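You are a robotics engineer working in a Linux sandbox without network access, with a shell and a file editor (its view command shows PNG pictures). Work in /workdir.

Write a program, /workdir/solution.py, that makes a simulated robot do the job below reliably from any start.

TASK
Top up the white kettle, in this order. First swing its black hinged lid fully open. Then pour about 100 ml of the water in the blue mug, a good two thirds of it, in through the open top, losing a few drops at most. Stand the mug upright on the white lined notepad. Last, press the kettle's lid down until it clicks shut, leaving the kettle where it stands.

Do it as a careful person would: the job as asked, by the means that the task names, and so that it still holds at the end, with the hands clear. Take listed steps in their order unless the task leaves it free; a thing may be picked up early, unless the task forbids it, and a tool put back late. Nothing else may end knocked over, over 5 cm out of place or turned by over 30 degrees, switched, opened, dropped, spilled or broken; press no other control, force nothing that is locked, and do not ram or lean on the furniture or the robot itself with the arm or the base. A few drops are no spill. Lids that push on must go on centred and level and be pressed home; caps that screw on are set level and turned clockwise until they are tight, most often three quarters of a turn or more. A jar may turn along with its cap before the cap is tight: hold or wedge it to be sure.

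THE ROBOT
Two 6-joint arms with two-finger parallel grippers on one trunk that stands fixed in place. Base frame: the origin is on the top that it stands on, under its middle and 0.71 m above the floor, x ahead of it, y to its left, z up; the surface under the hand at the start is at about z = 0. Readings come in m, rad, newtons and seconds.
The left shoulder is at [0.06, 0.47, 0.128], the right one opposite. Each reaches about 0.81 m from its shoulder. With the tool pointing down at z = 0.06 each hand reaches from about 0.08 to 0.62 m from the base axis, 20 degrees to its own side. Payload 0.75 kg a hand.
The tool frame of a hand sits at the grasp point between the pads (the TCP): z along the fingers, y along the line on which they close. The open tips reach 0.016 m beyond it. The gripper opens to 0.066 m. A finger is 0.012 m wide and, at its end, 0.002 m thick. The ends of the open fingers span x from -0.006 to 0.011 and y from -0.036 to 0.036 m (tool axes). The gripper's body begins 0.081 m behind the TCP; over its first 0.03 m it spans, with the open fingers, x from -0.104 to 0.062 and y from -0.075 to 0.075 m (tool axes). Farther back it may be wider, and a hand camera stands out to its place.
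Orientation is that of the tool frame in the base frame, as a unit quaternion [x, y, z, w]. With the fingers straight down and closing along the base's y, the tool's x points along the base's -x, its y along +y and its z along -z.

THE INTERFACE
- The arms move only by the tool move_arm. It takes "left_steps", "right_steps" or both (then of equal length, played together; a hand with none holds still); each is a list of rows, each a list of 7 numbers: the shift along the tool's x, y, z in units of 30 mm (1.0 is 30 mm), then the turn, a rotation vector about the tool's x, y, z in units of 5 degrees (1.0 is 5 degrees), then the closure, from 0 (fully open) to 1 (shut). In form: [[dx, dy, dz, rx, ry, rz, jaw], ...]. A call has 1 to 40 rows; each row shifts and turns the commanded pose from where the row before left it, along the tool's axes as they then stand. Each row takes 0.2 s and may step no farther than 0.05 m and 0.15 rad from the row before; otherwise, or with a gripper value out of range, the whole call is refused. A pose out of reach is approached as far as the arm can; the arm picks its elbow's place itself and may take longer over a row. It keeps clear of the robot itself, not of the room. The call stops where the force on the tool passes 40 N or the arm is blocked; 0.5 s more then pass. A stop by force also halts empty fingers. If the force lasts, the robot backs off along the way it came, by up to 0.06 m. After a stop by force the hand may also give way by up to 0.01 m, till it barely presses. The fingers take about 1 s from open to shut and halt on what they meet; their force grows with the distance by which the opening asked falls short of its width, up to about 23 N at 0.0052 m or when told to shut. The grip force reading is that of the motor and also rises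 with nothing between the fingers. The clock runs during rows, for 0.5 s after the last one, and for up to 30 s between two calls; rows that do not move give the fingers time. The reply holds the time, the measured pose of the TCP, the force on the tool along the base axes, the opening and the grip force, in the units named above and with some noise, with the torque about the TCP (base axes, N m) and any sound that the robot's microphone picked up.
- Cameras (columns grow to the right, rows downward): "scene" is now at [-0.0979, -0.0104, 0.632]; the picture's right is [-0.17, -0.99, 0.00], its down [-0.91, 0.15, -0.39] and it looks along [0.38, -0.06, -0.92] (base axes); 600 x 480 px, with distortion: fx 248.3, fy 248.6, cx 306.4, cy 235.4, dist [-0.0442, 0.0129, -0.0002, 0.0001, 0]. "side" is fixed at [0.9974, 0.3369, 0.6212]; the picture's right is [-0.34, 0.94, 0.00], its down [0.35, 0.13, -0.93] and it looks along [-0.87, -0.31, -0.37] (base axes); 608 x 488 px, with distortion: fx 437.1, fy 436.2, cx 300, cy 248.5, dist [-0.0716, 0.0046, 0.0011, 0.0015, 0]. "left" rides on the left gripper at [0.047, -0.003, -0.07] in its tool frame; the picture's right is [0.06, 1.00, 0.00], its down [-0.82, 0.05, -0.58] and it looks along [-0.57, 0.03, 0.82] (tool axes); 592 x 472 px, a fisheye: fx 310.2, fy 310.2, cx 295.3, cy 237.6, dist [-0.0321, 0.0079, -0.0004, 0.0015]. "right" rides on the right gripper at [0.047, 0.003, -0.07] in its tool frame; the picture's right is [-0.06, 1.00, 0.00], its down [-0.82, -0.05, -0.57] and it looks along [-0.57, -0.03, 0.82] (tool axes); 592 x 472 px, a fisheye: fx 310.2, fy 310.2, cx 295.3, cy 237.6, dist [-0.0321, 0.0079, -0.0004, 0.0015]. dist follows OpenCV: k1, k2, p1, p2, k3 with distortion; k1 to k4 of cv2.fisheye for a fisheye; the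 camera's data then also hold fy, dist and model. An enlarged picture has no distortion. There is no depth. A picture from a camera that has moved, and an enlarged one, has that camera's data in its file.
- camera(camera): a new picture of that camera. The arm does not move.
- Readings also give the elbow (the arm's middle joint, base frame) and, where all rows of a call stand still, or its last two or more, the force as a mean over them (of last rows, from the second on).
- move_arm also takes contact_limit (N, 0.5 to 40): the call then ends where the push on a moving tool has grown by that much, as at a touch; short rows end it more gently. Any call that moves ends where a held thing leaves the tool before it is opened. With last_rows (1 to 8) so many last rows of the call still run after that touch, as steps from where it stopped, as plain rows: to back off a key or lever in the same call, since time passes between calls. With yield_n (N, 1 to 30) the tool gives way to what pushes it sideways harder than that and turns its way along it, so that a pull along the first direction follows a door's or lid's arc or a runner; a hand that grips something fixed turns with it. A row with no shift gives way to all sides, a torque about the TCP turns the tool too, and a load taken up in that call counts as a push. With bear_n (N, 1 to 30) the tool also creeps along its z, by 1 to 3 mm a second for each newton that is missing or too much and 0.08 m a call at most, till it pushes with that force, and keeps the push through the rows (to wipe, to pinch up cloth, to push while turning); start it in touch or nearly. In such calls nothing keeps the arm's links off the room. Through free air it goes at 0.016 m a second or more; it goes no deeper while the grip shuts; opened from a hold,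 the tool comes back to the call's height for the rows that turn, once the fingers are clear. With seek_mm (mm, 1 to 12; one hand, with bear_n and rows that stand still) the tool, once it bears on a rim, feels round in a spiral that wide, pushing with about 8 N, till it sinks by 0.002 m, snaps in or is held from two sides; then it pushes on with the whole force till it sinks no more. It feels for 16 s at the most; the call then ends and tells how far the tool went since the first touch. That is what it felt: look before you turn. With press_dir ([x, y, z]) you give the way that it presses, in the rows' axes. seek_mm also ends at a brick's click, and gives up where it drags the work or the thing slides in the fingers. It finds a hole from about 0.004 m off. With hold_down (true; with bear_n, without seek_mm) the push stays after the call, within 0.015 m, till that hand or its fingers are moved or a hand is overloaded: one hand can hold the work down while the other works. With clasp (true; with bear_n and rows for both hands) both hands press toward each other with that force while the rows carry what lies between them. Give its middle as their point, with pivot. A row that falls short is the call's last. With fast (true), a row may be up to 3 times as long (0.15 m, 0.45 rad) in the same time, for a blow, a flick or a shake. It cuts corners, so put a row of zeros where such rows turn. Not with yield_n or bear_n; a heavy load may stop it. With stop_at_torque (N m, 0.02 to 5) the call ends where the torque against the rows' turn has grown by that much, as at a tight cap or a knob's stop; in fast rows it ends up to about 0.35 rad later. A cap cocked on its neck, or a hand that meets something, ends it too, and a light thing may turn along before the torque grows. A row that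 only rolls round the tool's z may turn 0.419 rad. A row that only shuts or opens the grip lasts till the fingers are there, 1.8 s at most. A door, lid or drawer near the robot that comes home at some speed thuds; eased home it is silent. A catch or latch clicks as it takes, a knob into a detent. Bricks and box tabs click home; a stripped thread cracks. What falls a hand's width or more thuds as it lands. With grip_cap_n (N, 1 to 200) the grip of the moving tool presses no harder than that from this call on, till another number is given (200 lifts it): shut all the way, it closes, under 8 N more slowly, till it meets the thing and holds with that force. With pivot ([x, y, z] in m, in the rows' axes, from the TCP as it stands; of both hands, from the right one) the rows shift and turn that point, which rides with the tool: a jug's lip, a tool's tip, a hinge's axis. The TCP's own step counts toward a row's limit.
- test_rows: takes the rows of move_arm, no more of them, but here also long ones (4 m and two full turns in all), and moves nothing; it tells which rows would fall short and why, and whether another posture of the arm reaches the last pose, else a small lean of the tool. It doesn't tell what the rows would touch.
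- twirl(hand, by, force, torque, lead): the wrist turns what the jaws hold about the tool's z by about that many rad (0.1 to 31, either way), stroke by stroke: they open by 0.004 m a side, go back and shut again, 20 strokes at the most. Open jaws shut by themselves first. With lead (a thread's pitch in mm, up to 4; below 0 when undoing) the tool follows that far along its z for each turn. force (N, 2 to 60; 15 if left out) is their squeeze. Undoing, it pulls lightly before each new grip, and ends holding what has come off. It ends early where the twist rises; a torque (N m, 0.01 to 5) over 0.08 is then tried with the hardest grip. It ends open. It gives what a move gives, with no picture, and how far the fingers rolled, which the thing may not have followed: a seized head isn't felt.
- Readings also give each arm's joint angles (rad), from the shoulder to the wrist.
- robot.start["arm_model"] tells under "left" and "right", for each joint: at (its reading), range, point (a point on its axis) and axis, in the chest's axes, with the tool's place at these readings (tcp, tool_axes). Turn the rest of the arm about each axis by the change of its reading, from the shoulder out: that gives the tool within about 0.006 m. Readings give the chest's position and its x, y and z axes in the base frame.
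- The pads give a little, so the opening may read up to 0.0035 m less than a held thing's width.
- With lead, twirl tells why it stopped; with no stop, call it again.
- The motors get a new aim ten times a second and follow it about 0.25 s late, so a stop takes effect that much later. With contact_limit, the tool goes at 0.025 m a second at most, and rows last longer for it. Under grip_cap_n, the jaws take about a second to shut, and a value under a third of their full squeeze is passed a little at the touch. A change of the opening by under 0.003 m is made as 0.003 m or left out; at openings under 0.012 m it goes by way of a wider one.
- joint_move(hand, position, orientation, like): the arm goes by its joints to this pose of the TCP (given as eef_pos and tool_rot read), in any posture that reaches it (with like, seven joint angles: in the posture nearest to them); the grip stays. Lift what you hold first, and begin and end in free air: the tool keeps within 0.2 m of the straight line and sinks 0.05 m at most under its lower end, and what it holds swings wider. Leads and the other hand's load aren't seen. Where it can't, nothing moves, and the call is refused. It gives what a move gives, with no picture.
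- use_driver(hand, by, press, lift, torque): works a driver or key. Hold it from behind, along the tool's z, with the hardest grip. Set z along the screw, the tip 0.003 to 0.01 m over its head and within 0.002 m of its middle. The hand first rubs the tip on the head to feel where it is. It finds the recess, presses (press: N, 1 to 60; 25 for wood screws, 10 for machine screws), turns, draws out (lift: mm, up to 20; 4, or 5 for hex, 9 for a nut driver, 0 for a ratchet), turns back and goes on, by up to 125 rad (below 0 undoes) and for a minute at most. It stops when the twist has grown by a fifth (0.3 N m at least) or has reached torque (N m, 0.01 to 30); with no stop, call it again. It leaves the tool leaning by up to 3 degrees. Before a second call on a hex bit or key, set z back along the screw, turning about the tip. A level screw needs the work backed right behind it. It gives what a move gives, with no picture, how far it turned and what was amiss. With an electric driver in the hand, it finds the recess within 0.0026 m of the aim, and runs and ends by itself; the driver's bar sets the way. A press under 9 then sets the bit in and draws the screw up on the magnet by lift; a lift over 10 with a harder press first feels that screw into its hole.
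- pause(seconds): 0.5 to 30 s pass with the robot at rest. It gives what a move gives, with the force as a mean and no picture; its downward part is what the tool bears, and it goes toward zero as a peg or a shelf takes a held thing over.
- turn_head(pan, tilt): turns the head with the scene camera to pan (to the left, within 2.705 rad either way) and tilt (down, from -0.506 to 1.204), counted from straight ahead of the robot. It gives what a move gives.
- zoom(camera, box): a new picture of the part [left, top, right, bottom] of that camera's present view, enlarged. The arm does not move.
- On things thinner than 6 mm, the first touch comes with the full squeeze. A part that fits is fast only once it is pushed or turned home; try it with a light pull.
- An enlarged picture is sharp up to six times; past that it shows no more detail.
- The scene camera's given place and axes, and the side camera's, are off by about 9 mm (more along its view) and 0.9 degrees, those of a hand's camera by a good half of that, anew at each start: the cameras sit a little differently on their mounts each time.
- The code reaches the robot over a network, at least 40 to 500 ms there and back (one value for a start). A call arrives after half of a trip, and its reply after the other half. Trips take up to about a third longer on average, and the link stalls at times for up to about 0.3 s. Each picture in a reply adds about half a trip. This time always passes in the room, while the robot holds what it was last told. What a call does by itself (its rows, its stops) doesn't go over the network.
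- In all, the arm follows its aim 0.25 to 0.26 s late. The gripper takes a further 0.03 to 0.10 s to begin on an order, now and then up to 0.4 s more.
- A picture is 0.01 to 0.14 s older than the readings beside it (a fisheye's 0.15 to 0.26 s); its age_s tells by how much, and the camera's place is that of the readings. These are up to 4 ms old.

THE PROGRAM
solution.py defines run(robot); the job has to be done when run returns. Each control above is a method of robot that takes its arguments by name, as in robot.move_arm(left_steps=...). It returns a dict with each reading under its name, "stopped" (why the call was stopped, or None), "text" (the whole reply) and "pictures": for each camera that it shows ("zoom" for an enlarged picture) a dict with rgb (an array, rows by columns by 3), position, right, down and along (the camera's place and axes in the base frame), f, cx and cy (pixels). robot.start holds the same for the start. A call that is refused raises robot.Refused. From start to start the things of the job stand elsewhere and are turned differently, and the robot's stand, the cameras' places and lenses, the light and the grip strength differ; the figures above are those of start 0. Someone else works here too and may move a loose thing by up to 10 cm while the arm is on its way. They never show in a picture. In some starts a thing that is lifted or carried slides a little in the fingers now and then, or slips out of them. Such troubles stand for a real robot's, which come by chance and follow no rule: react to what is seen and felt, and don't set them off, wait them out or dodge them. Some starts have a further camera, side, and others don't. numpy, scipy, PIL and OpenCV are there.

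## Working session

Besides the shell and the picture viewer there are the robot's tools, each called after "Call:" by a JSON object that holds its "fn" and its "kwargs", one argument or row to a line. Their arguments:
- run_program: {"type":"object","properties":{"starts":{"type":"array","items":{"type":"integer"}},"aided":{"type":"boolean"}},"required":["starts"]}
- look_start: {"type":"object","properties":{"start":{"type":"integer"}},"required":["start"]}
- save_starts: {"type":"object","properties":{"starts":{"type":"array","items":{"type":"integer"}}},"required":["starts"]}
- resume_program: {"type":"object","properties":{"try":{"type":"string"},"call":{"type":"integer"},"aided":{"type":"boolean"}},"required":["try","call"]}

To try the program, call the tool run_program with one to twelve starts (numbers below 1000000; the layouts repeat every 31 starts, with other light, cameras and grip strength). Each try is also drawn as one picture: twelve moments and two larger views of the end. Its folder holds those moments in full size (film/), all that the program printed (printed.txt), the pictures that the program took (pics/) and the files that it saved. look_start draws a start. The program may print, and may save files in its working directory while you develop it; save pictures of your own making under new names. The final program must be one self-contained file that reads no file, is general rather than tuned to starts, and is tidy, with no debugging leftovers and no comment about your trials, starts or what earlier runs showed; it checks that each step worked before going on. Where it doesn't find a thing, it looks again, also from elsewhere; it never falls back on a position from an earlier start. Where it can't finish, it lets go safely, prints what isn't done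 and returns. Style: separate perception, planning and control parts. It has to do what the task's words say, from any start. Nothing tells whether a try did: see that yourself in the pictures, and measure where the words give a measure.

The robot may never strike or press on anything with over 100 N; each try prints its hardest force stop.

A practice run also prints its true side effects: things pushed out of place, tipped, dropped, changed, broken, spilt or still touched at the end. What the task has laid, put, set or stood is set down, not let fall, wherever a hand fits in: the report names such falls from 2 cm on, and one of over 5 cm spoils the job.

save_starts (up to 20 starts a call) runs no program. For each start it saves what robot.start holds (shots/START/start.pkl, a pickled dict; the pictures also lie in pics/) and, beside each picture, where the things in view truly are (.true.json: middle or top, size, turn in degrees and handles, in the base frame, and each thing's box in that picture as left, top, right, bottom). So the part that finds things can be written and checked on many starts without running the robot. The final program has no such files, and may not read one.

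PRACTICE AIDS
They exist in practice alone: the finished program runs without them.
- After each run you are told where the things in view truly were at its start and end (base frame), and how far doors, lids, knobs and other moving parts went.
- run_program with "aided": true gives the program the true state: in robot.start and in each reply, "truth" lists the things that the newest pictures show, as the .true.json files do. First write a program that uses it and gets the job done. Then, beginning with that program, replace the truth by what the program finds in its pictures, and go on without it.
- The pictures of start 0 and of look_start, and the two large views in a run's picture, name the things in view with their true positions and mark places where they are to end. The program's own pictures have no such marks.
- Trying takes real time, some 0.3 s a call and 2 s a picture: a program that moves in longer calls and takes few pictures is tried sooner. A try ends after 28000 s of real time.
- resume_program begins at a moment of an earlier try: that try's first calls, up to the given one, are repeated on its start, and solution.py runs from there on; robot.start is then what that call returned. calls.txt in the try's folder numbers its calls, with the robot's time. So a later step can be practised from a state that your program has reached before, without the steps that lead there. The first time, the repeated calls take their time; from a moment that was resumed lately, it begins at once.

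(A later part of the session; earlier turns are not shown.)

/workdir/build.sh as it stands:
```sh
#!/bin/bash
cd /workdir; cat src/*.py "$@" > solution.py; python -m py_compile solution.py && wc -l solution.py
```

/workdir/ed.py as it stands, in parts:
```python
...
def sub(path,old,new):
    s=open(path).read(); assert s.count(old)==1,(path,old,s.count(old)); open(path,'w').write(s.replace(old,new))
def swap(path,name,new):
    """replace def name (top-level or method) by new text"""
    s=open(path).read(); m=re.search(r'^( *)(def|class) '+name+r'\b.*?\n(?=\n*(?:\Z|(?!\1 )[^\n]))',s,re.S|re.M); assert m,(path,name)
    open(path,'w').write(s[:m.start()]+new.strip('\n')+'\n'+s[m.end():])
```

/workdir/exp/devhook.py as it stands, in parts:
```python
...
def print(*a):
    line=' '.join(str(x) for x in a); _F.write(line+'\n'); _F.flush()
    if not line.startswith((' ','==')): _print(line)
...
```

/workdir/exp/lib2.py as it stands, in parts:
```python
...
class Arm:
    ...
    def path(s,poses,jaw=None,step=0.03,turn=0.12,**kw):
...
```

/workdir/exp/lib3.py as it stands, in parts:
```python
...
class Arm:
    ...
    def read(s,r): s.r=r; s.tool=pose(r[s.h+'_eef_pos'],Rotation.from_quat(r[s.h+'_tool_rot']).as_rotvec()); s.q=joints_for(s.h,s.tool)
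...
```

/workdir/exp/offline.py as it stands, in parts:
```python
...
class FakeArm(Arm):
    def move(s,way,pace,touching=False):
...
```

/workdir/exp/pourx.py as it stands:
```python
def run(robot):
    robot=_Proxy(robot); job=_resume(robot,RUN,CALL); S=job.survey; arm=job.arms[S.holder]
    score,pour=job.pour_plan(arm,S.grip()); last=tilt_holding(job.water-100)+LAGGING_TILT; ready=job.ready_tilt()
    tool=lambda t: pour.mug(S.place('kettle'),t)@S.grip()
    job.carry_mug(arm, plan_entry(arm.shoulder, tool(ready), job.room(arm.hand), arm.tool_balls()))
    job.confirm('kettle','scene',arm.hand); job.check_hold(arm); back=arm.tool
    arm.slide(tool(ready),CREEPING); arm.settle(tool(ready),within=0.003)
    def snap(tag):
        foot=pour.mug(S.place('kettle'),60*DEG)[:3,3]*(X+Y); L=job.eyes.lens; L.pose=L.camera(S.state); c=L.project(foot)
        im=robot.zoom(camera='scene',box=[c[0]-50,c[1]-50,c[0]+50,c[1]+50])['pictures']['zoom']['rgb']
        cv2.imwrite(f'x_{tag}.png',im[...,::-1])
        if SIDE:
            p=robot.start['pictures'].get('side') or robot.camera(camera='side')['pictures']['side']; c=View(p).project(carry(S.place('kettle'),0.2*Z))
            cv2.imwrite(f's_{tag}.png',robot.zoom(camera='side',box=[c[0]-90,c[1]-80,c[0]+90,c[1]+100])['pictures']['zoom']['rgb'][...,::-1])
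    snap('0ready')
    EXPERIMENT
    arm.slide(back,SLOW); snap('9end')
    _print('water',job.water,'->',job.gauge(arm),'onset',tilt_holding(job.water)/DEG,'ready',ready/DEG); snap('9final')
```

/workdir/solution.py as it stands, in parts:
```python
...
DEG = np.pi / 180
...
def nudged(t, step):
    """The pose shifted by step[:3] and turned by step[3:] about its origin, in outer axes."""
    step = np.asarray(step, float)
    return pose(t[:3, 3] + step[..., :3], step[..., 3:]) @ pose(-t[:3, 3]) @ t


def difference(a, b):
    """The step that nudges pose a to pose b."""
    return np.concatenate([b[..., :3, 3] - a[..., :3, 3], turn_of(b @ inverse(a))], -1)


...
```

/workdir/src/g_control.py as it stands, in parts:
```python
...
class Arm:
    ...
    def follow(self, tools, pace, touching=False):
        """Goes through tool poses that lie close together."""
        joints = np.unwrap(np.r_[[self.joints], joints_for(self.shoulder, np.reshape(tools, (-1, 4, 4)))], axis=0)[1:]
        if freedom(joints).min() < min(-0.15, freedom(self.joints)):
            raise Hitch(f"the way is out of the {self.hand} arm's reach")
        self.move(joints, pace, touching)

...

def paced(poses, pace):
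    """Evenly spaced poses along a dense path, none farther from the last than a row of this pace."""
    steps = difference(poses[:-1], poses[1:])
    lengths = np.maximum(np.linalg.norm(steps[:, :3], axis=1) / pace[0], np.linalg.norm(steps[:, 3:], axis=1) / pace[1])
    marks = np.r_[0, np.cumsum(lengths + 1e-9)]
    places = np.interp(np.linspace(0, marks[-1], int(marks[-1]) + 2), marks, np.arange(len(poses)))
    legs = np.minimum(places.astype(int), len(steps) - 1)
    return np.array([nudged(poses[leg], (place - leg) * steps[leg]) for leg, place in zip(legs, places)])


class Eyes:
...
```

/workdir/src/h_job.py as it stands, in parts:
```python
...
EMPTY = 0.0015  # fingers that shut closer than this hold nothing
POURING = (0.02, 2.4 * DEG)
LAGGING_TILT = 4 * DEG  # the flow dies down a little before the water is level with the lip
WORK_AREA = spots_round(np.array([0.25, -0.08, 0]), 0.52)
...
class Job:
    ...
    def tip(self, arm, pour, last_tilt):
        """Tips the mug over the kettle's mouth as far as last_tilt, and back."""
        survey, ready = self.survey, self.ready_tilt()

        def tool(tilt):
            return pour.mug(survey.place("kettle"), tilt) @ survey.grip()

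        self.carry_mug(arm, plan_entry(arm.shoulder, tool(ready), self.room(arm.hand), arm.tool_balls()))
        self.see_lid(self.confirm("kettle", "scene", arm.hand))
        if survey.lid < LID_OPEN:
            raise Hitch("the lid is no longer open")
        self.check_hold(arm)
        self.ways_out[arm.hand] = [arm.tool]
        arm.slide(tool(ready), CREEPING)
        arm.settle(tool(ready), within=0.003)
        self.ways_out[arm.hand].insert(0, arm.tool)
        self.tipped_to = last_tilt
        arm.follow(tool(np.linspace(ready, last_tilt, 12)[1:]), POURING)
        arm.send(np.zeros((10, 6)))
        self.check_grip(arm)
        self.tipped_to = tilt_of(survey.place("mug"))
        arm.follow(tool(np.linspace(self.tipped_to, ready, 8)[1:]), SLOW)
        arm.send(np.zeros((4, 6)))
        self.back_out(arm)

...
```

View /workdir/view/t.png

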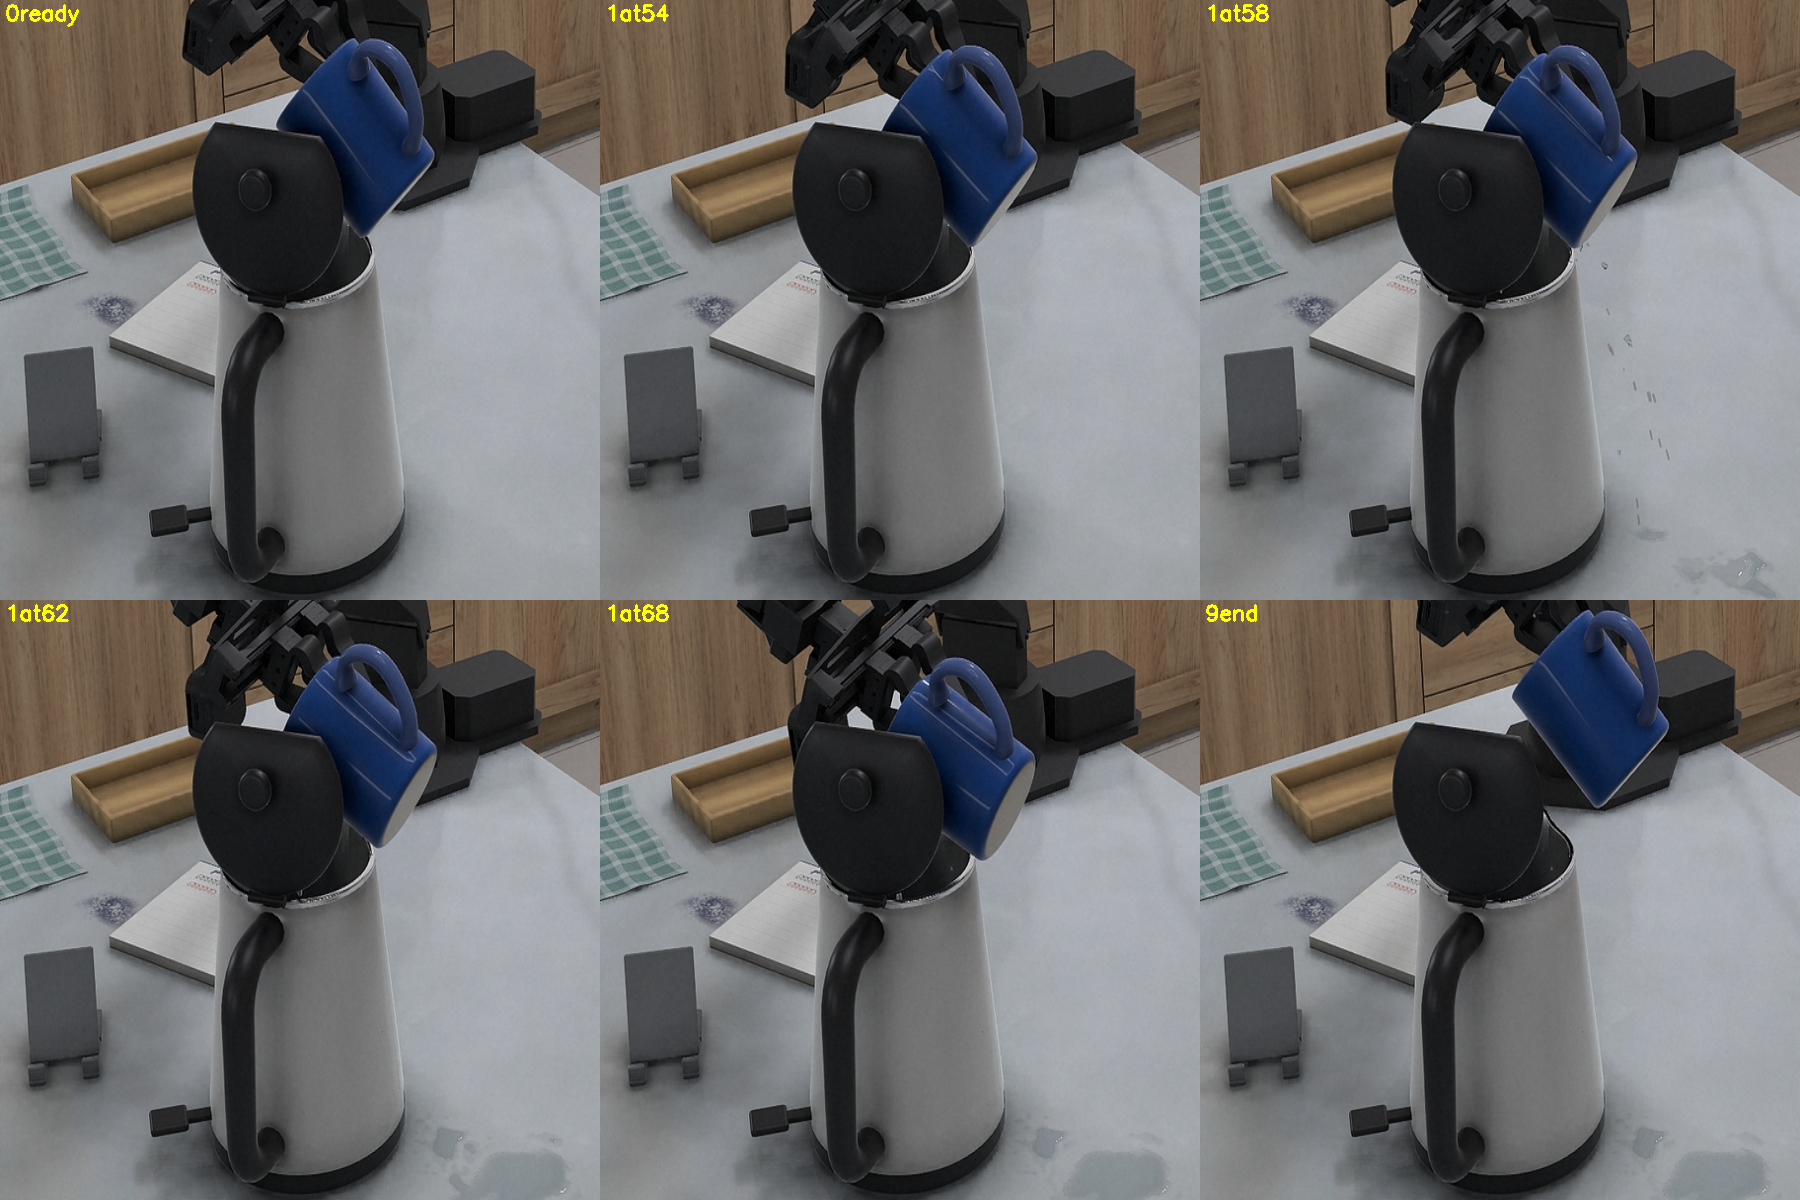

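```bash
cd /workdir && python - <<'E'
import cv2,glob,numpy as np
ims=[]
for r in ['026','027','028']:
  for t in ['0ready','9final']:
    im=cv2.imread(f'runs/{r}_start37/x_{t}.png'); im=cv2.resize(im,(600,600)); im=np.clip((im.astype(float)-np.median(im))*3+150,0,255).astype(np.uint8); cv2.putText(im,r+t,(5,20),0,0.7,(0,255,255),2); ims.append(im)
cv2.imwrite('view/t.png',np.vstack([np.hstack(ims[0::2]),np.hstack(ims[1::2])]))
E
cat runs/026_start37/log.txt runs/027_start37/log.txt; grep -h "== tip" runs/02[34]*/log.txt | head -40
```

```text
== carry_mug @44 right  cpu 1
    45 mv r 0.01  [ 0.4  0.6 -0.5 -0.1 -0.   0.3]
  46 t84 right mug ok 0.96 n102 h1.0  grip r35.6 z67.6 lean0.5
    48 mv r 0.016  [ 1.1  0.4  1.1 -0.3  0.3 -0.4]
  49 t98 scene kettle ok 0.91 n74 h1.0 
  50 t98 right mug ok 0.95 n99 h1.0  grip r35.6 z67.3 lean0.5
    51 mv r 0.004  [-1.3 -1.1 -0.7 -0.2  0.4  0. ]
    53 mv r 0.02  [ 0.9  1.1  2.3 -0.3  0.   0. ]
    57 mv r 0.01  [ 1.2 -1.8  1.9 -0.1 -0.1 -0.4]
    60 mv r 0.01  [-1.1  0.2 -0.1 -0.1  0.1  0.1]
== gauge @61 right  cpu 3
== carry_mug @61 right  cpu 3
    62 mv r 0.016  [-1.2  1.2  0.4  0.1 -0.1  0.1]
  63 t121 right mug ok 0.92 n96 h1.0  grip r35.6 z67.4 lean0.7
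    water_seen 35.83877751837284
== carry_mug @44 right  cpu 1
    45 mv r 0.01  [ 0.3  0.6 -0.8 -0.1 -0.   0.4]
  46 t84 right mug ok 0.98 n103 h1.0  grip r35.6 z67.6 lean0.5
    48 mv r 0.016  [ 1.2  0.2  0.2 -0.1  0.4 -0.4]
  49 t98 scene kettle ok 0.91 n75 h1.0 
  50 t98 right mug ok 0.96 n100 h1.0  grip r35.6 z67.3 lean0.5
    51 mv r 0.004  [-0.4 -1.   0.3 -0.2  0.5 -0.3]
    52 mv r 0.01  [ 1.9 -0.5 -0.3 -0.1 -0.3 -0.1]
    56 mv r 0.04  [-0.3 -0.1 -1.9 -0.2  0.4 -0.1]
    64 mv r 0.01  [ 1.5 -1.6  1.5  0.3  0.1 -0.4]
    69 mv r 0.01  [-0.7  0.3 -0.5 -0.2 -0.3  0.1]
== gauge @72 right  cpu 3
== carry_mug @72 right  cpu 4
    73 mv r 0.016  [ 0.1 -0.   0.1  0.2  0.2 -0.2]
  74 t122 right mug ok 0.94 n99 h1.0  grip r35.6 z67.4 lean0.6
    water_seen 33.3099822087325
== tip @43 right lip -122 askew -0 way 90 -0.01 0.02 to 78.9 cpu 29
== tip @68 left lip 76 askew 15 way 270 0.0 0.012 to 79.0 cpu 35
== tip @42 right lip 65 askew -30 way 270 0.0 0.02 to 79.0 cpu 27
== tip @45 right lip 171 askew 90 way 90 -0.01 0.02 to 78.7 cpu 25
== tip @43 right lip -175 askew -90 way 260 -0.01 0.02 to 78.4 cpu 25
== tip @43 right lip -93 askew 45 way 100 0.0 0.02 to 79.1 cpu 28
== tip @66 left lip -176 askew -75 way 260 -0.01 0.02 to 78.7 cpu 31
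== tip @47 left lip -81 askew 0 way 90 -0.01 0.02 to 79.2 cpu 28
== tip @44 right lip 165 askew 45 way 90 0.0 0.02 to 78.9 cpu 30
== tip @68 left lip 69 askew -30 way 270 0.0 0.02 to 79.2 cpu 37
== tip @56 right lip -122 askew 0 way 90 -0.01 0.02 to 79.0 cpu 40
== tip @42 right lip 66 askew -30 way 270 0.0 0.02 to 79.0 cpu 28
== tip @65 right lip -152 askew -30 way 270 0.0 0.02 to 79.1 cpu 37
== tip @43 right lip 173 askew 90 way 90 -0.01 0.02 to 78.6 cpu 26
== tip @80 right lip -153 askew 90 way 90 -0.01 0.02 to 78.8 cpu 36
== tip @43 right lip -179 askew -75 way 260 0.0 0.02 to 78.3 cpu 25
== tip @43 right lip -97 askew 45 way 90 0.012 0.02 to 79.1 cpu 27
== tip @55 right lip -99 askew 45 way 100 0.0 0.02 to 78.5 cpu 37
== tip @54 left lip -125 askew -0 way 90 -0.01 0.02 to 79.1 cpu 38
== tip @55 right lip 166 askew 45 way 90 0.0 0.02 to 78.8 cpu 36
```

View /workdir/view/t.png

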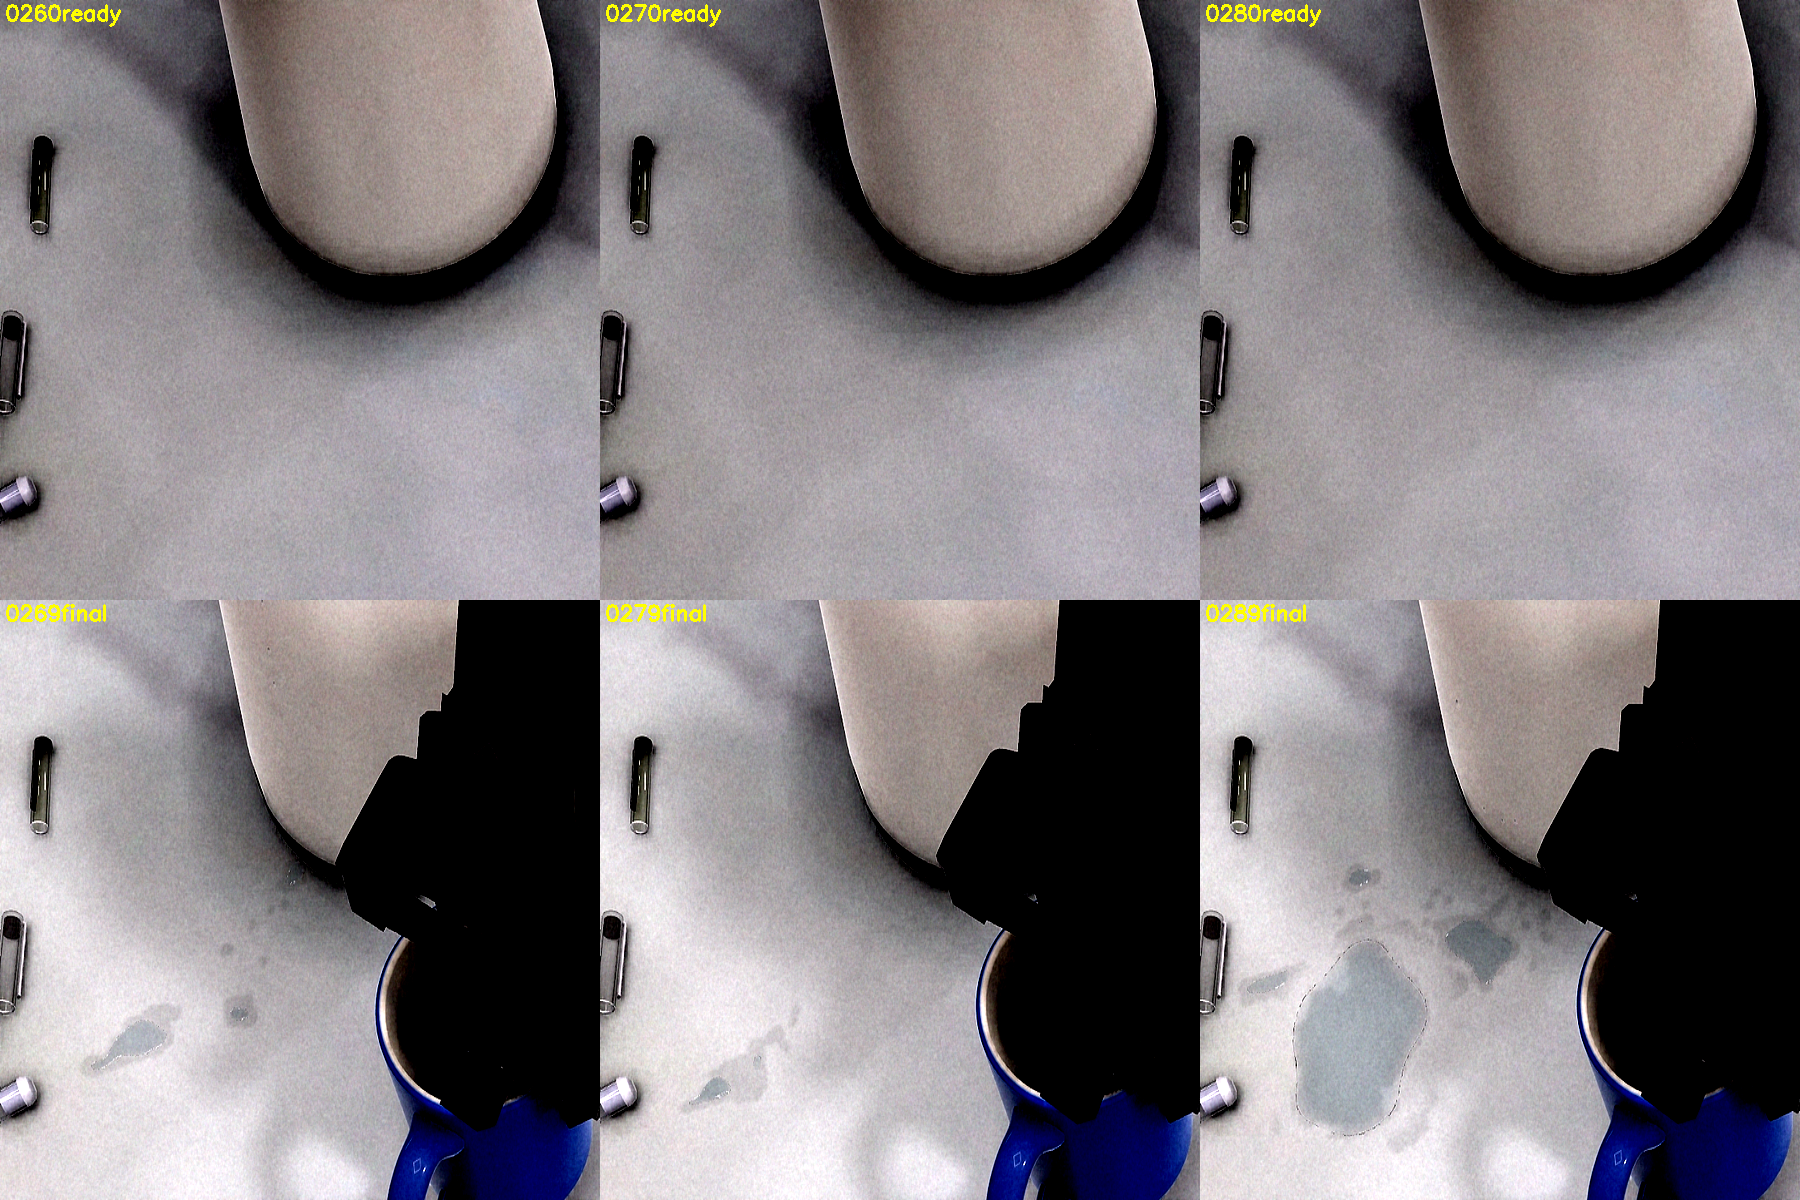

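```bash
cd /workdir && sed -n '/== stand_mug/,$p' runs/032_start125/log.txt | head -120; cat runs/032_start125/printed.txt
```

```text
== stand_mug @82   cpu 32
  83 t173 scene pad ok 0.99 n79 h1.0 err [5.2 4.6 0. ] tilt 0.0/0
== pass_mug @83 left  cpu 33
== set_down @83 left  cpu 33
== carry_mug @83 left  cpu 33
    85 mv l 0.016  [ 0.2  0.4 -2.3  0.2  0.2  0.2]
  86 t186 left mug ok 0.92 n96 h1.0 err [ 0.2 -2.2 -1.2] tilt 0.5/1 grip r35.9 z76.4 lean1.9
    87 mv l 0.01  [-1.  -0.2  2.6 -0.1  0.1 -0.1]
    88 mv l 0.004  [-1.   0.5 -0.4  0.   0.  -0.2]
    89 mv l 0.004 T [ 0.2  0.5  0.8  0.  -0.1  0. ]
    90 mv l 0.004 T [-0.   0.4 -0.5  0.1 -0.1  0. ]
    91 mv l 0.004 T [ 0.1 -0.6  2.  -0.1  0.  -0. ]
    92 mv l 0.004 T [ 0.2 -0.5  4.7 -0.2  0.  -0. ]
    fingers left (0.04,) 0.0396
    94 mv l 0.01  [ 0.3 -0.3 -3.2  0.3  0.2  0. ]
  95 t200 left mug ok 0.95 n170 h1.0 err [ 0.1 -1.8 -0.5] tilt 0.0/0
    96 mv l 0.03  [ 0.6  0.5 -0.6 -0.1 -0.1  0.3]
== take_mug @96 right  cpu 35
    98 mv r 0.03  [-0.   0.2  0.4  0.3  0.2  0. ]
  99 t214 right mug ok 0.89 n113 h1.0 err [ 5.6 -1.6 -0.5] tilt 0.0/0
    100 mv r 0.03  [ 0.5 -0.5 -0.7 -0.2 -0.1 -0.1]
  101 t220 right mug ok 0.99 n131 h1.0 err [ 5.6 -2.5 -0.5] tilt 0.0/0
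    102 mv r 0.01  [-0.1  0.6  0.7  0.2  0.1  0. ]
  103 t223 right mug ok 0.93 n165 h1.0 err [ 5.7 -2.7 -0.5] tilt 0.0/0
    104 mv r 0.01  [ 0.   0.6  0.4 -0.  -0.  -0. ]
    105 mv r 0.01  [ 0.1  0.2 -0.1 -0.   0.1 -0. ]
    fingers right (0,) 0.004
  107 t228 right mug ok 1.00 n66 h1.0 err [ 6.1 -3.4  0.3] tilt 0.9/1 grip r35.6 z66.9 lean0.8
== set_down @107 right  cpu 38
== carry_mug @107 right  cpu 38
    108 mv r 0.01  [-0.2  0.1 -0.2  0.  -0.3  0.1]
  109 t232 right mug ok 1.00 n66 h1.0 err [ 5.6 -2.3 -0. ] tilt 0.2/1 grip r35.6 z67.1 lean0.8
    110 mv r 0.016  [-1.2  0.  -0.   0.2 -0.1 -0. ]
  111 t237 right mug ok 1.00 n66 h1.0 err [5.5 0.7 0.4] tilt 0.4/1 grip r35.6 z67.0 lean0.8
  112 t237 scene pad ok 0.98 n62 h1.0 err [5.3 4.3 0. ] tilt 0.0/0
    113 mv r 0.01  [ 0.1 -1.3  0.3 -0.   0.3 -0.1]
    114 mv r 0.004  [ 0.   0.2 -0.1 -0.4  0.1 -0.3]
    115 mv r 0.004 T [-0.1 -0.4 -0.   0.2 -0.   0.3]
    116 mv r 0.004 T [ 0.5 -0.3  1.   0.2 -0.3 -0.3]
    117 mv r 0.004 T [ 0.7  0.   3.8  0.3 -0.6  0. ]
    fingers right (0.04,) 0.0399
    119 mv r 0.01  [-1.6 -0.4  1.2  0.3 -0.3  0.1]
  120 t250 right mug ok 1.00 n135 h1.0 err [ 4.4  0.4 -0.5] tilt 0.0/0
  121 t250 right pad ok 1.00 n38 h1.0 err [6.1 3.5 0. ] tilt 0.0/0
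== shut_lid @121   cpu 40
== free_hands @121   cpu 40
    122 mv r 0.03  [ 1.  -0.6  2.   0.  -0.3 -0.2]
  123 t256 right kettle ok 0.81 n63 h1.0 err [1.8 4.1 0. ] tilt 0.0/0 yaw 0.8 lid 81.9 at [0.31, -0.008] -108.0
    124 mv r 0.03  [ 1.  -0.4 -0.5 -0.2 -0.4 -0.1]
  125 t261 right kettle ok 0.88 n37 h1.0 err [1.9 4.1 0. ] tilt 0.0/0 yaw 0.8 lid 81.9 at [0.31, -0.008] -108.0
    126 mv r 0.01  [ 0.5 -0.2 -0.9 -0.1  0.3 -0.2]
  127 t263 right kettle ok 0.88 n35 h1.0 err [2.  4.1 0. ] tilt 0.0/0 yaw 0.8 lid 81.9 at [0.31, -0.008] -108.0
    128 mv r 0.01  [-0.3  0.1  1.   0.1 -0.1  0.1]
    129 mv r 0.01  [ 0.1  0.4 -0.4  0.1 -0.   0.1]
    fingers right (0,) 0.0231
== swing_lid @130 right {'turn': 195, 'shut_lean': -30, 'open_lean': -10} cpu 42
    131 mv r 0.006 T [ 0.7 -0.1  0.2  0.2  0.3 -0.3]
    132 mv r 0.004 T [ 0.5  0.2  0.4  0.3 -0.  -0.5]
     ! 133 heard: click
    133 mv r 0.004 T [ 0.6  0.5  1.6  0.2 -0.1 -0.2]
    fingers right (0.04,) 0.0403
    135 mv r 0.01  [ 0.6  0.4 -0.7  0.1  0.4  0.2]
  136 t283 right kettle ok 0.87 n39 h1.0 err [1.4 6.1 0. ] tilt 0.0/0 yaw -2.5 lid -0.0 at [0.31, -0.008] -108.0
    lid_angle_seen 0.0
    138 mv r 0.03  [ 0.3 -0.8  1.4 -0.2 -0.2 -0. ]
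== take_stock @138   cpu 42
  139 t288 scene kettle ok 0.95 n133 h1.0 err [1.8 5.5 0. ] tilt 0.0/0 yaw 0.0 lid -0.0 at [0.31, -0.008] -108.0
  140 t288 scene mug ok 0.98 n111 h1.0 err [ 3.7  2.3 -0.5] tilt 0.0/0
  141 t288 scene pad ok 0.97 n64 h1.0 err [6.4 2.8 0. ] tilt 0.0/0
  143 t288 scene kettle ok 0.94 n131 h1.0 err [2.  4.7 0. ] tilt 0.0/0 yaw 0.3 lid -0.0 at [0.31, -0.008] -108.0
    lid_angle_seen 0.0
== stand_mug @143   cpu 43
  144 t288 scene pad ok 1.00 n66 h1.0 err [6.3 2.7 0. ] tilt 0.0/0
== shut_lid @144   cpu 43
Done.
clock 288.2 cpu 43.493301751
poured about 105 of 137 ml
Done.
clock 288.2 cpu 43.493301751
```

```bash
cd /workdir && cat src/d_survey.py
```

```text
# =====================================================================================
# Perception: the survey, a Kalman filter over the robot's own errors and the things' places
# =====================================================================================

MIDDLE = {"kettle": 0.17 * Z, "mug": 0.07 * Z, "pad": 0.01 * Z}  # of what pictures show of each thing
JOINT_OFFSETS = np.array([1.2, 0.5, 0.5, 2.5, 2.5, 2.5]) * DEG  # by about this much the joints may read wrong


def spread_of(metres, degrees):
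    return np.r_[np.broadcast_to(metres, 3), np.broadcast_to(degrees, 3) * DEG]


def on_table(metres, degrees):
    """The doubt about a thing that stands upright at a known height."""
    return spread_of([metres, metres, 0], [0, 0, degrees])


class Survey:
    """The joints read with offsets, and the arms' stands and the cameras sit a little off.

    Every fitted outline tells something about these errors as well as about the thing."""

    def __init__(self, start):
        self.slots, self.anchors = {}, {}
        self.state, self.jitter, self.doubt = np.zeros(0), np.zeros(0), np.zeros((0, 0))
        self.read, self.gap, self.mounts = {}, {}, {}
        self.holder, self.lid, self.clicked = None, 0.0, False
        self.take_readings(start)
        self.forget("scene", spread_of([0.007, 0.007, 0.012], 0.7), spread_of(0.0005, 0.05))
        for hand in HANDS:
            self.forget((hand, "joints"), JOINT_OFFSETS, np.repeat([0.1, 0.15], 3) * DEG)
            self.forget((hand, "stand"), [0.01, 0.01, 0.001], np.full(3, 0.0002))
            self.forget((hand, "mount"), spread_of(0.005, 0.45), spread_of(0.0003, 0.1))
            self.mounts[hand] = inverse(tool_at(SHOULDER[hand], self.read[hand])) @ View(start["pictures"][hand]).pose

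    def take_readings(self, reply):
        for hand in HANDS:
            tool = pose(reply[hand + "_eef_pos"], Rotation.from_quat(reply[hand + "_tool_rot"]).as_rotvec())
            self.read[hand], self.gap[hand] = joints_for(SHOULDER[hand], tool), reply[hand + "_finger_gap"]
        self.clicked |= any(line.startswith("heard") and "click" in line for line in reply.get("text", "").splitlines())

    def forget(self, name, spread, jitter):
        """Starts a block of the state afresh. Jitter is the part that differs from picture to picture."""
        if name not in self.slots:
            size = len(spread)
            self.slots[name] = slice(len(self.state), len(self.state) + size)
            self.state, self.jitter, self.doubt = (np.pad(a, (0, size)) for a in (self.state, self.jitter, self.doubt))
        slot = self.slots[name]
        self.state[slot], self.jitter[slot], self.doubt[slot], self.doubt[:, slot] = 0, jitter, 0, 0
        self.loosen(name, spread)

    def loosen(self, name, spread):
        self.doubt[self.slots[name], self.slots[name]] += np.diag(np.square(spread))

    def put(self, name, anchor, spread):
        """Supposes a thing at this pose: in the base frame or, for the held mug, in the tool's."""
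        self.anchors[name] = anchor
        self.forget(name, spread, spread_of(0.0005, 0.4))

    def part(self, name, state=None):
        return (self.state if state is None else state)[..., self.slots[name]]

    def shoulder(self, hand, state=None):
        return SHOULDER[hand] + self.part((hand, "stand"), state)

    def joints(self, hand):
        return self.read[hand] + self.part((hand, "joints"))

    def tool(self, hand, state=None, read=None):
        read = self.read[hand] if read is None else read
        return tool_at(self.shoulder(hand, state), read + self.part((hand, "joints"), state))

    def mount(self, hand, state=None):
        return self.mounts[hand] @ stepped(self.part((hand, "mount"), state))

    def place(self, name, state=None):
        own = self.anchors[name] @ pose(MIDDLE[name]) @ stepped(self.part(name, state)) @ pose(-MIDDLE[name])
        return self.tool(self.holder, state) @ own if name == "mug" and self.holder else own

    def grip(self):
        """The pose of the tool in the frame of the mug that it holds."""
        return inverse(self.place("mug")) @ self.tool(self.holder)

    def take_mug(self, hand):
        self.put("mug", inverse(self.tool(hand)) @ self.place("mug"), spread_of(0.003, 3))
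        self.holder = hand

    def allow_slip(self, extent):
        """The pinched wall may have slid along the fingers, round the mug's axis, or swung between the pads."""
        grip, angle = self.grip(), 4 * DEG * np.sqrt(extent)
        slips = [pose(0.004 * extent * grip[:3, 2]), spin(Z, angle), spin(grip[:3, 1], angle, carry(grip, 0.005 * Z))]
        steps = difference(pose(MIDDLE["mug"]), np.array(slips) @ pose(MIDDLE["mug"]))
        self.doubt[self.slots["mug"], self.slots["mug"]] += steps.T @ steps
        self.loosen("mug", extent * spread_of(0.0002, 0.2))

    def leave_mug(self, height):
        self.put("mug", standing(self.place("mug"), height), on_table(0.006, 4))
        self.holder = None

    def shape(self, name):
        return {"kettle": kettle_shape(self.lid), "mug": mug_shape, "pad": pad_shape}[name]

    def view(self, camera, picture):
        """Wraps a picture; its camera's pose becomes a function of the state."""
        view = View(picture)
        given, view.name = view.pose, camera
        if camera == "scene":
            view.camera = lambda state: given @ stepped(self.part("scene", state))
        else:
            self.read[camera] = read = joints_for(SHOULDER[camera], given @ inverse(self.mounts[camera]))
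            view.camera = lambda state: self.tool(camera, state, read) @ self.mount(camera, state)
        view.pose = view.camera(self.state)
        return view

    def mask(self, view, name):
        """Marks what stands between the camera and the named thing."""
        view.pose = view.camera(self.state)
        view.uncover()
        for hand in HANDS:
            if view.name == hand:
                for finger in mirrored(FINGER_HULL, self.gap[hand]):
                    view.hide(carry(self.tool(hand), finger))
            elif view.name == "scene":
                view.hide_balls(arm_balls(self.shoulder(hand), self.joints(hand), finger_balls(self.gap[hand])))
        away = {other: np.linalg.norm(carry(self.place(other), MIDDLE[other]) - view.eye) for other in self.anchors}
        for other, hulls in (("mug", MUG_HULLS), ("kettle", kettle_hulls(self.lid))):
            nearer = away.get(other, 0) < away.get(name, 0) or (other == "mug" and self.holder)
            if other in away and other != name and (nearer or name in ("pad", "table")):
                for hull in hulls:
                    view.hide(carry(self.place(other), hull))

    def fit(self, view, shape, place):
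        """Fits a shape whose pose is a function of the state. Returns the fit and a call that adopts it."""
        view.pose = view.camera(self.state)
        guess, trials = place(self.state), self.state + 1e-5 * np.eye(len(self.state))
        slope = difference(guess, view.pose @ inverse(view.camera(trials)) @ place(trials)).T / 1e-5
        doubt = slope @ (self.doubt + np.diag(self.jitter**2)) @ slope.T
        fit = fit_shape(view, shape, guess, doubt)

        def adopt():
            gain = self.doubt @ slope.T @ np.linalg.inv(doubt)
            self.state = self.state + gain @ difference(guess, fit.pose)
            self.doubt = self.doubt - gain @ (doubt - fit.doubt) @ gain.T
            view.pose = view.camera(self.state)

        return fit, adopt

    def observe_fingers(self, view):
        """Learns where a hand's camera sits from the outline of its own fingers."""
        fit, adopt = self.fit(view, finger_shape(self.gap[view.name]), lambda state: self.tool(view.name, state))
        if fit.good and fit.count >= 30:
            adopt()

    def observe(self, view, name):
        """Learns from a picture of a thing. Tells whether the thing is about where it was supposed."""
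        self.mask(view, name)
        fit, adopt = self.fit(view, self.shape(name), lambda state: self.place(name, state))
        if fit.good:
            adopt()
        return fit.good

    def in_sight(self, view, name):
        """Whether a picture would show enough of a thing to tell if it is still there."""
        self.mask(view, name)
        where = self.place(name)
        return view.shows(view.project(carry(where, edges_for(view, self.shape(name), where).point))).sum() >= 25

    def observe_loosely(self, view, name):
        """The same for a thing that may have been nudged."""
        before = self.snapshot()
        self.loosen(name, on_table(0.008, 5))
        if not self.observe(view, name):
            self.restore(before)
            return False
        return True

    def find(self, view, name, spots, lids=None):
        """Seeks a standing thing on these spots, however it is turned. Tells whether it is there."""
        before, best = self.snapshot(), (0.0, None, None)
        self.anchors.pop(name, None)
        self.mask(view, name)
        for self.lid in lids or [self.lid]:
            for place in likely_places(view, self.shape(name), spots):
                self.put(name, place, on_table(0.015, 9))
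                fit, _ = self.fit(view, self.shape(name), lambda state: self.place(name, state))
                edges = edges_for(view, self.shape(name), fit.pose)
                score = (fit.good and fit.count >= 30) * contrast(view, edges, fit.pose, 0.003)
                if score > best[0]:
                    best = (score, standing(fit.pose, place[2, 3]), self.lid)
        if best[1] is not None:
            self.lid = best[2]
            self.put(name, best[1], on_table(0.03, 9))
            if self.observe(view, name):
                return True
        self.restore(before)
        return False

    def snapshot(self):
        return {key: copy.copy(value) for key, value in vars(self).items()}

    def restore(self, snapshot):
        vars(self).update(snapshot)
```

```bash
cd /workdir && python - <<'E'
import glob,re
for r in sorted(glob.glob('runs/025*')+glob.glob('runs/03[01]*')):
    L=[l.split() for l in open(r+'/calls.txt') if l[0].isdigit()]
    t=[float(l[1]) for l in L]; k=[l[3] for l in L]
    d=[0]+[round(b-a,1) for a,b in zip(t,t[1:])]
    # pattern: move, move(2.5), camera, move, move(1.3), move
    for i in range(2,len(L)-4):
        if k[i-1]=='move_arm' and k[i]=='move_arm' and k[i+1]=='camera' and k[i+2]==k[i+3]==k[i+4]=='move_arm' and 2.4<d[i]<3.5 and 3<d[i-1]<6 and 1.2<d[i+3]<2.3:
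            print(r[5:],L[i-1][0],'tip',d[i-1],'dwell',d[i],'net rows',round((d[i-1]-d[i]+2)/0.2,1),open(r+'/printed.txt').read().split('poured')[1].split('\n')[0])
E
grep -n "def between" -A8 src/a_geometry.py; cat ed.py; cat exp/offline.py | head -80
```

```text
025_start100 83 tip 3.9 dwell 2.6 net rows 16.5  about 101 of 136 ml
025_start102 76 tip 3.6 dwell 2.6 net rows 15.0  about 100 of 136 ml
025_start103 50 tip 3.6 dwell 2.6 net rows 15.0  about 109 of 134 ml
025_start104 52 tip 3.7 dwell 2.7 net rows 15.0  about 102 of 137 ml
025_start105 50 tip 3.4 dwell 2.6 net rows 14.0  about 100 of 139 ml
025_start106 48 tip 3.4 dwell 2.7 net rows 13.5  about 102 of 135 ml
025_start107 77 tip 3.6 dwell 2.6 net rows 15.0  about 105 of 138 ml
025_start108 52 tip 3.6 dwell 2.7 net rows 14.5  about 100 of 138 ml
025_start109 75 tip 3.4 dwell 2.5 net rows 14.5  about 97 of 136 ml
025_start110 52 tip 4.0 dwell 3.1 net rows 14.5  about 103 of 137 ml
030_start111 56 tip 3.8 dwell 2.7 net rows 15.5  about 100 of 137 ml
030_start112 77 tip 3.5 dwell 2.7 net rows 14.0  about 97 of 137 ml
030_start113 53 tip 3.4 dwell 2.6 net rows 14.0  about 101 of 138 ml
030_start114 74 tip 4.1 dwell 2.8 net rows 16.5  about 97 of 136 ml
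030_start115 51 tip 3.8 dwell 2.8 net rows 15.0  about 99 of 139 ml
030_start116 47 tip 3.6 dwell 2.7 net rows 14.5  about 104 of 137 ml
030_start117 51 tip 3.6 dwell 2.7 net rows 14.5  about 101 of 135 ml
030_start118 50 tip 3.8 dwell 2.7 net rows 15.5  about 106 of 137 ml
030_start119 75 tip 3.7 dwell 2.7 net rows 15.0  about 101 of 137 ml
030_start120 51 tip 3.6 dwell 2.8 net rows 14.0  about 102 of 137 ml
030_start121 75 tip 3.7 dwell 2.6 net rows 15.5  about 97 of 137 ml
030_start123 52 tip 3.8 dwell 3.0 net rows 14.0  about 104 of 138 ml
031_start123456 78 tip 3.8 dwell 2.7 net rows 15.5  about 104 of 137 ml
031_start124 51 tip 3.7 dwell 2.6 net rows 15.5  about 97 of 138 ml
031_start125 76 tip 3.5 dwell 2.7 net rows 14.0  about 103 of 137 ml
031_start126 77 tip 3.8 dwell 2.7 net rows 15.5  about 103 of 136 ml
031_start128 48 tip 3.5 dwell 2.6 net rows 14.5  about 102 of 137 ml
031_start129 53 tip 3.5 dwell 2.8 net rows 13.5  about 104 of 137 ml
031_start130 51 tip 3.6 dwell 2.6 net rows 15.0  about 101 of 138 ml
031_start31415 50 tip 3.5 dwell 2.7 net rows 14.0  about 101 of 138 ml
031_start500021 53 tip 3.6 dwell 2.6 net rows 15.0  about 99 of 137 ml
031_start777777 54 tip 3.9 dwell 2.9 net rows 15.0  about 104 of 139 ml
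96:def between(waypoints, count):
97-    """Evenly spaced steps along each leg of paths (the last axis but one)."""
98-    share = np.linspace(0, 1, count + 1)[1:, None]
99-    legs = waypoints[..., :-1, None, :] + share * np.diff(waypoints, axis=-2)[..., None, :]
100-    return np.concatenate([waypoints[..., :1, :], legs.reshape(legs.shape[:-3] + (-1, legs.shape[-1]))], -2)
101-
102-
103-def tilt_of(t):
104-    return np.arccos(np.clip(t[..., 2, 2], -1, 1))
import re
def sub(path,old,new):
    s=open(path).read(); assert s.count(old)==1,(path,old,s.count(old)); open(path,'w').write(s.replace(old,new))
def swap(path,name,new):
    """replace def name (top-level or method) by new text"""
    s=open(path).read(); m=re.search(r'^( *)(def|class) '+name+r'\b.*?\n(?=\n*(?:\Z|(?!\1 )[^\n]))',s,re.S|re.M); assert m,(path,name)
    open(path,'w').write(s[:m.start()]+new.strip('\n')+'\n'+s[m.end():])
"""The job's planning against an ideal robot and perfect sight."""
exec(open('load.py').read())
import sys
class FakeSurvey(Survey):
    def __init__(s,K,M,P):
        s.slots,s.anchors={},{}; s.state,s.jitter,s.doubt=np.zeros(0),np.zeros(0),np.zeros((0,0))
        s.read={h:REST.copy() for h in HANDS}; s.gap={h:OPEN for h in HANDS}; s.holder,s.lid,s.clicked=None,0.0,False; s.mounts={}
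        for h,y in zip(HANDS,(-1,1)):
            for k,n in (('joints',6),('stand',3),('mount',6)): s.forget((h,k),np.full(n,1e-3),np.full(n,1e-3))
            ax=np.stack([unit(np.array([-0.06*y,1,0])),unit(np.array([-0.82,-0.05*y,-0.575])),unit(np.array([-0.57,-0.03*y,0.82]))],1)
            s.mounts[h]=pose([0.047,0.003*y,-0.07],Rotation.from_matrix(ax).as_rotvec())
        for n,p in (('kettle',K),('mug',M),('pad',P)): s.put(n,p,on_table(0.001,1))
    def observe(s,*a): return True
    def find(s,*a): return True
    def mask(s,*a): pass
class FakeArm(Arm):
    def move(s,way,pace,touching=False):
        J=between(np.r_[[s.joints],np.reshape(way,(-1,6))],20); T=tool_at(s.shoulder,J); JOB.rows+=len(paced(T,pace))+3
        if s.holds_mug:
            h=(paced(T,pace)@inverse(s.survey.grip()))[:,2,3]; JOB.high+=0.2*(h>0.06).sum(); JOB.low+=0.2*(h<=0.06).sum()
        JOB.free=min(JOB.free,freedom(J).min())
        if pace in (BRISK,CARRYING): JOB.vias=max(JOB.vias,len(np.reshape(way,(-1,6)))-1)
        if s.holds_mug and touching and (T[-1]@inverse(s.survey.grip()))[2,3]<0.0: return
        s.survey.read[s.hand]=J[-1]
        if touching and not s.holds_mug and s.survey.lid==0 and JOB.poured: s.survey.clicked=True
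    def send(s,*a,**k): pass
    def set_fingers(s,gap,force=200):
        s.gap=gap; s.survey.gap[s.hand]=gap or (0.023 if force==12 else 0.005); return s.survey.gap[s.hand]
class FakeEyes:
    def look(s,*a): return None
    close_up=aim_head=look
class FakeJob(Job):
    def __init__(s,K,M,P):
        global JOB; JOB=s; s.rows=0; s.free=9; s.vias=0; s.poured=False; s.picks=0; s.note=''
        s.survey=FakeSurvey(K,M,P); s.eyes=FakeEyes(); s.arms={h:FakeArm(None,s.survey,h) for h in HANDS}
        s.vantages={h:[] for h in HANDS}; s.ways_out={}; s.water_at_first=s.water=s.tipped_to=None; s.table=Table(); s.missed=set(); s.high=0; s.low=0
    def map_table(s):
        t=s.table; P=t.POINTS; K=s.survey.place('kettle'); eye=np.array([-0.098,-0.01,0.632])
        b=~((P[...,1]>0.22)&(P[...,0]>0.2)|(P[...,1]<-0.44)|(radius_of(P-[0.45,-0.17,0])<0.05)|(radius_of(P-[0.38,-0.33,0])<0.02)|(from_robot(P+0.01*Z)<0.005)|(radius_of(P-SHOULDER['right'])<0.11))
        for z in np.linspace(0,0.2,6):
            l=carry(inverse(K),P+(eye-P)*z/eye[2]); b&=np.minimum(np.minimum(from_kettle_body(l),from_kettle_handle(l)),from_kettle_switch(l))>0.012
        b|=(np.abs(carry(inverse(s.survey.place('pad')),P)[...,:2])<PAD_SIZE[:2]/2+0.015).all(-1)
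        if not s.survey.holder: b|=from_mug(carry(inverse(s.survey.place('mug')),P+0.04*Z))<0.022
        t.bare=b; t.margins=t.CELL*distance_transform_edt(np.pad(b,1))[1:-1,1:-1]
    def see_lid(s,*v): return True
    def check_grip(s,arm): return None
    def tip(s,arm,pour,t):
        s.note+=f' pour{arm.hand[0]}{s.pour_plan(arm,s.survey.grip())[0]:.1f}'; Job.tip(s,arm,pour,t); s.poured=True
    def take_mug(s,*a): s.picks+=1; Job.take_mug(s,*a)
    def swing_lid(s,arm,sw,a): s.note+=f' lid{arm.hand[0]}({sw.turn/DEG:.0f},{sw.shut_lean/DEG:.0f},{sw.open_lean/DEG:.0f})'; Job.swing_lid(s,arm,sw,a)
water_seen=lambda *a: 36 if JOB.poured else 136
def layout(s):
    T=shot_truth(s); return [kettle_truth(T),standing(mug_truth(T['mug'])),pad_truth(T['scribble pad'])]
def trial(L,tag):
    j=FakeJob(*L); t=time.process_time(); res='ok'
    for st in (j.open_lid,j.pour_water,j.stand_mug,j.shut_lid,j.clear_away):
        try:
            import io,contextlib
            with contextlib.redirect_stdout(io.StringIO()): st()
        except Hitch as h: res=f'FAIL {st.__name__}: {h}'; break
    print(tag,res,f'picks {j.picks} t{j.rows*0.2:.0f} high {j.high:.0f} low {j.low:.0f} free {j.free:.2f} vias {j.vias} cpu {time.process_time()-t:.0f}',j.note,flush=True); return j
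if __name__=='__main__' and len(sys.argv)>1:
    part=int(sys.argv[1])
    for s in [s for s in STARTS if s<31][part::2]: trial(layout(s),s)
```

```bash
cd /workdir && cp -r src src_bak_025 && python - <<'E'
from ed import *
swap('src/g_control.py','paced','''
def paced(poses, pace):
    """Poses a row apart along a dense path. Several paces hold for equal shares of its poses."""
    steps, paces = difference(poses[:-1], poses[1:]), np.reshape(pace, (-1, 2))
    paces = paces[np.arange(len(steps)) * len(paces) // len(steps)]
    marks = np.r_[0, np.cumsum((np.linalg.norm(steps.reshape(-1, 2, 3), axis=2) / paces).max(1) + 1e-9)]
    places = np.interp(np.linspace(0, marks[-1], int(marks[-1]) + 2), marks, np.arange(len(poses)))
    legs = np.minimum(places.astype(int), len(steps) - 1)
    return np.array([nudged(poses[leg], (place - leg) * steps[leg]) for leg, place in zip(legs, places)])
''')
sub('src/h_job.py','''POURING = (0.02, 2.4 * DEG)
''','''POURING, DECISIVE = (0.02, 2.4 * DEG), (0.03, 7 * DEG)
CLINGING_TILT = 66 * DEG  # at less than this, a thin flow runs down the mug's outer wall
''')
sub('src/h_job.py','''        arm.follow(tool(np.linspace(ready, last_tilt, 12)[1:]), POURING)
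''','''        tilts = np.linspace(ready, last_tilt, 16)[1:]
        arm.follow(tool(tilts), [DECISIVE if tilt < CLINGING_TILT else POURING for tilt in tilts])
''')
E
cat > exp/x_fast.py <<'E'
RUN='023_start37'; CALL=43; SIDE=False
E
sed 's|    EXPERIMENT|    tilts=np.linspace(ready,last,16)[1:]; arm.follow(tool(tilts),[DECISIVE if t<CLINGING_TILT else POURING for t in tilts]); arm.send(np.zeros((10,6)))\n    arm.follow(tool(np.linspace(last,ready,8)[1:]),SLOW); arm.send(np.zeros((4,6)))|' exp/pourx.py >> exp/x_fast.py; ./build.sh exp/devhook.py exp/x_fast.py; tail -8 solution.py
```

```text
2055 solution.py
        if SIDE:
            p=robot.start['pictures'].get('side') or robot.camera(camera='side')['pictures']['side']; c=View(p).project(carry(S.place('kettle'),0.2*Z))
            cv2.imwrite(f's_{tag}.png',robot.zoom(camera='side',box=[c[0]-90,c[1]-80,c[0]+90,c[1]+100])['pictures']['zoom']['rgb'][...,::-1])
    snap('0ready')
    tilts=np.linspace(ready,last,16)[1:]; arm.follow(tool(tilts),[DECISIVE if t<CLINGING_TILT else POURING for t in tilts]); arm.send(np.zeros((10,6)))
    arm.follow(tool(np.linspace(last,ready,8)[1:]),SLOW); arm.send(np.zeros((4,6)))
    arm.slide(back,SLOW); snap('9end')
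    _print('water',job.water,'->',job.gauge(arm),'onset',tilt_holding(job.water)/DEG,'ready',ready/DEG); snap('9final')
```

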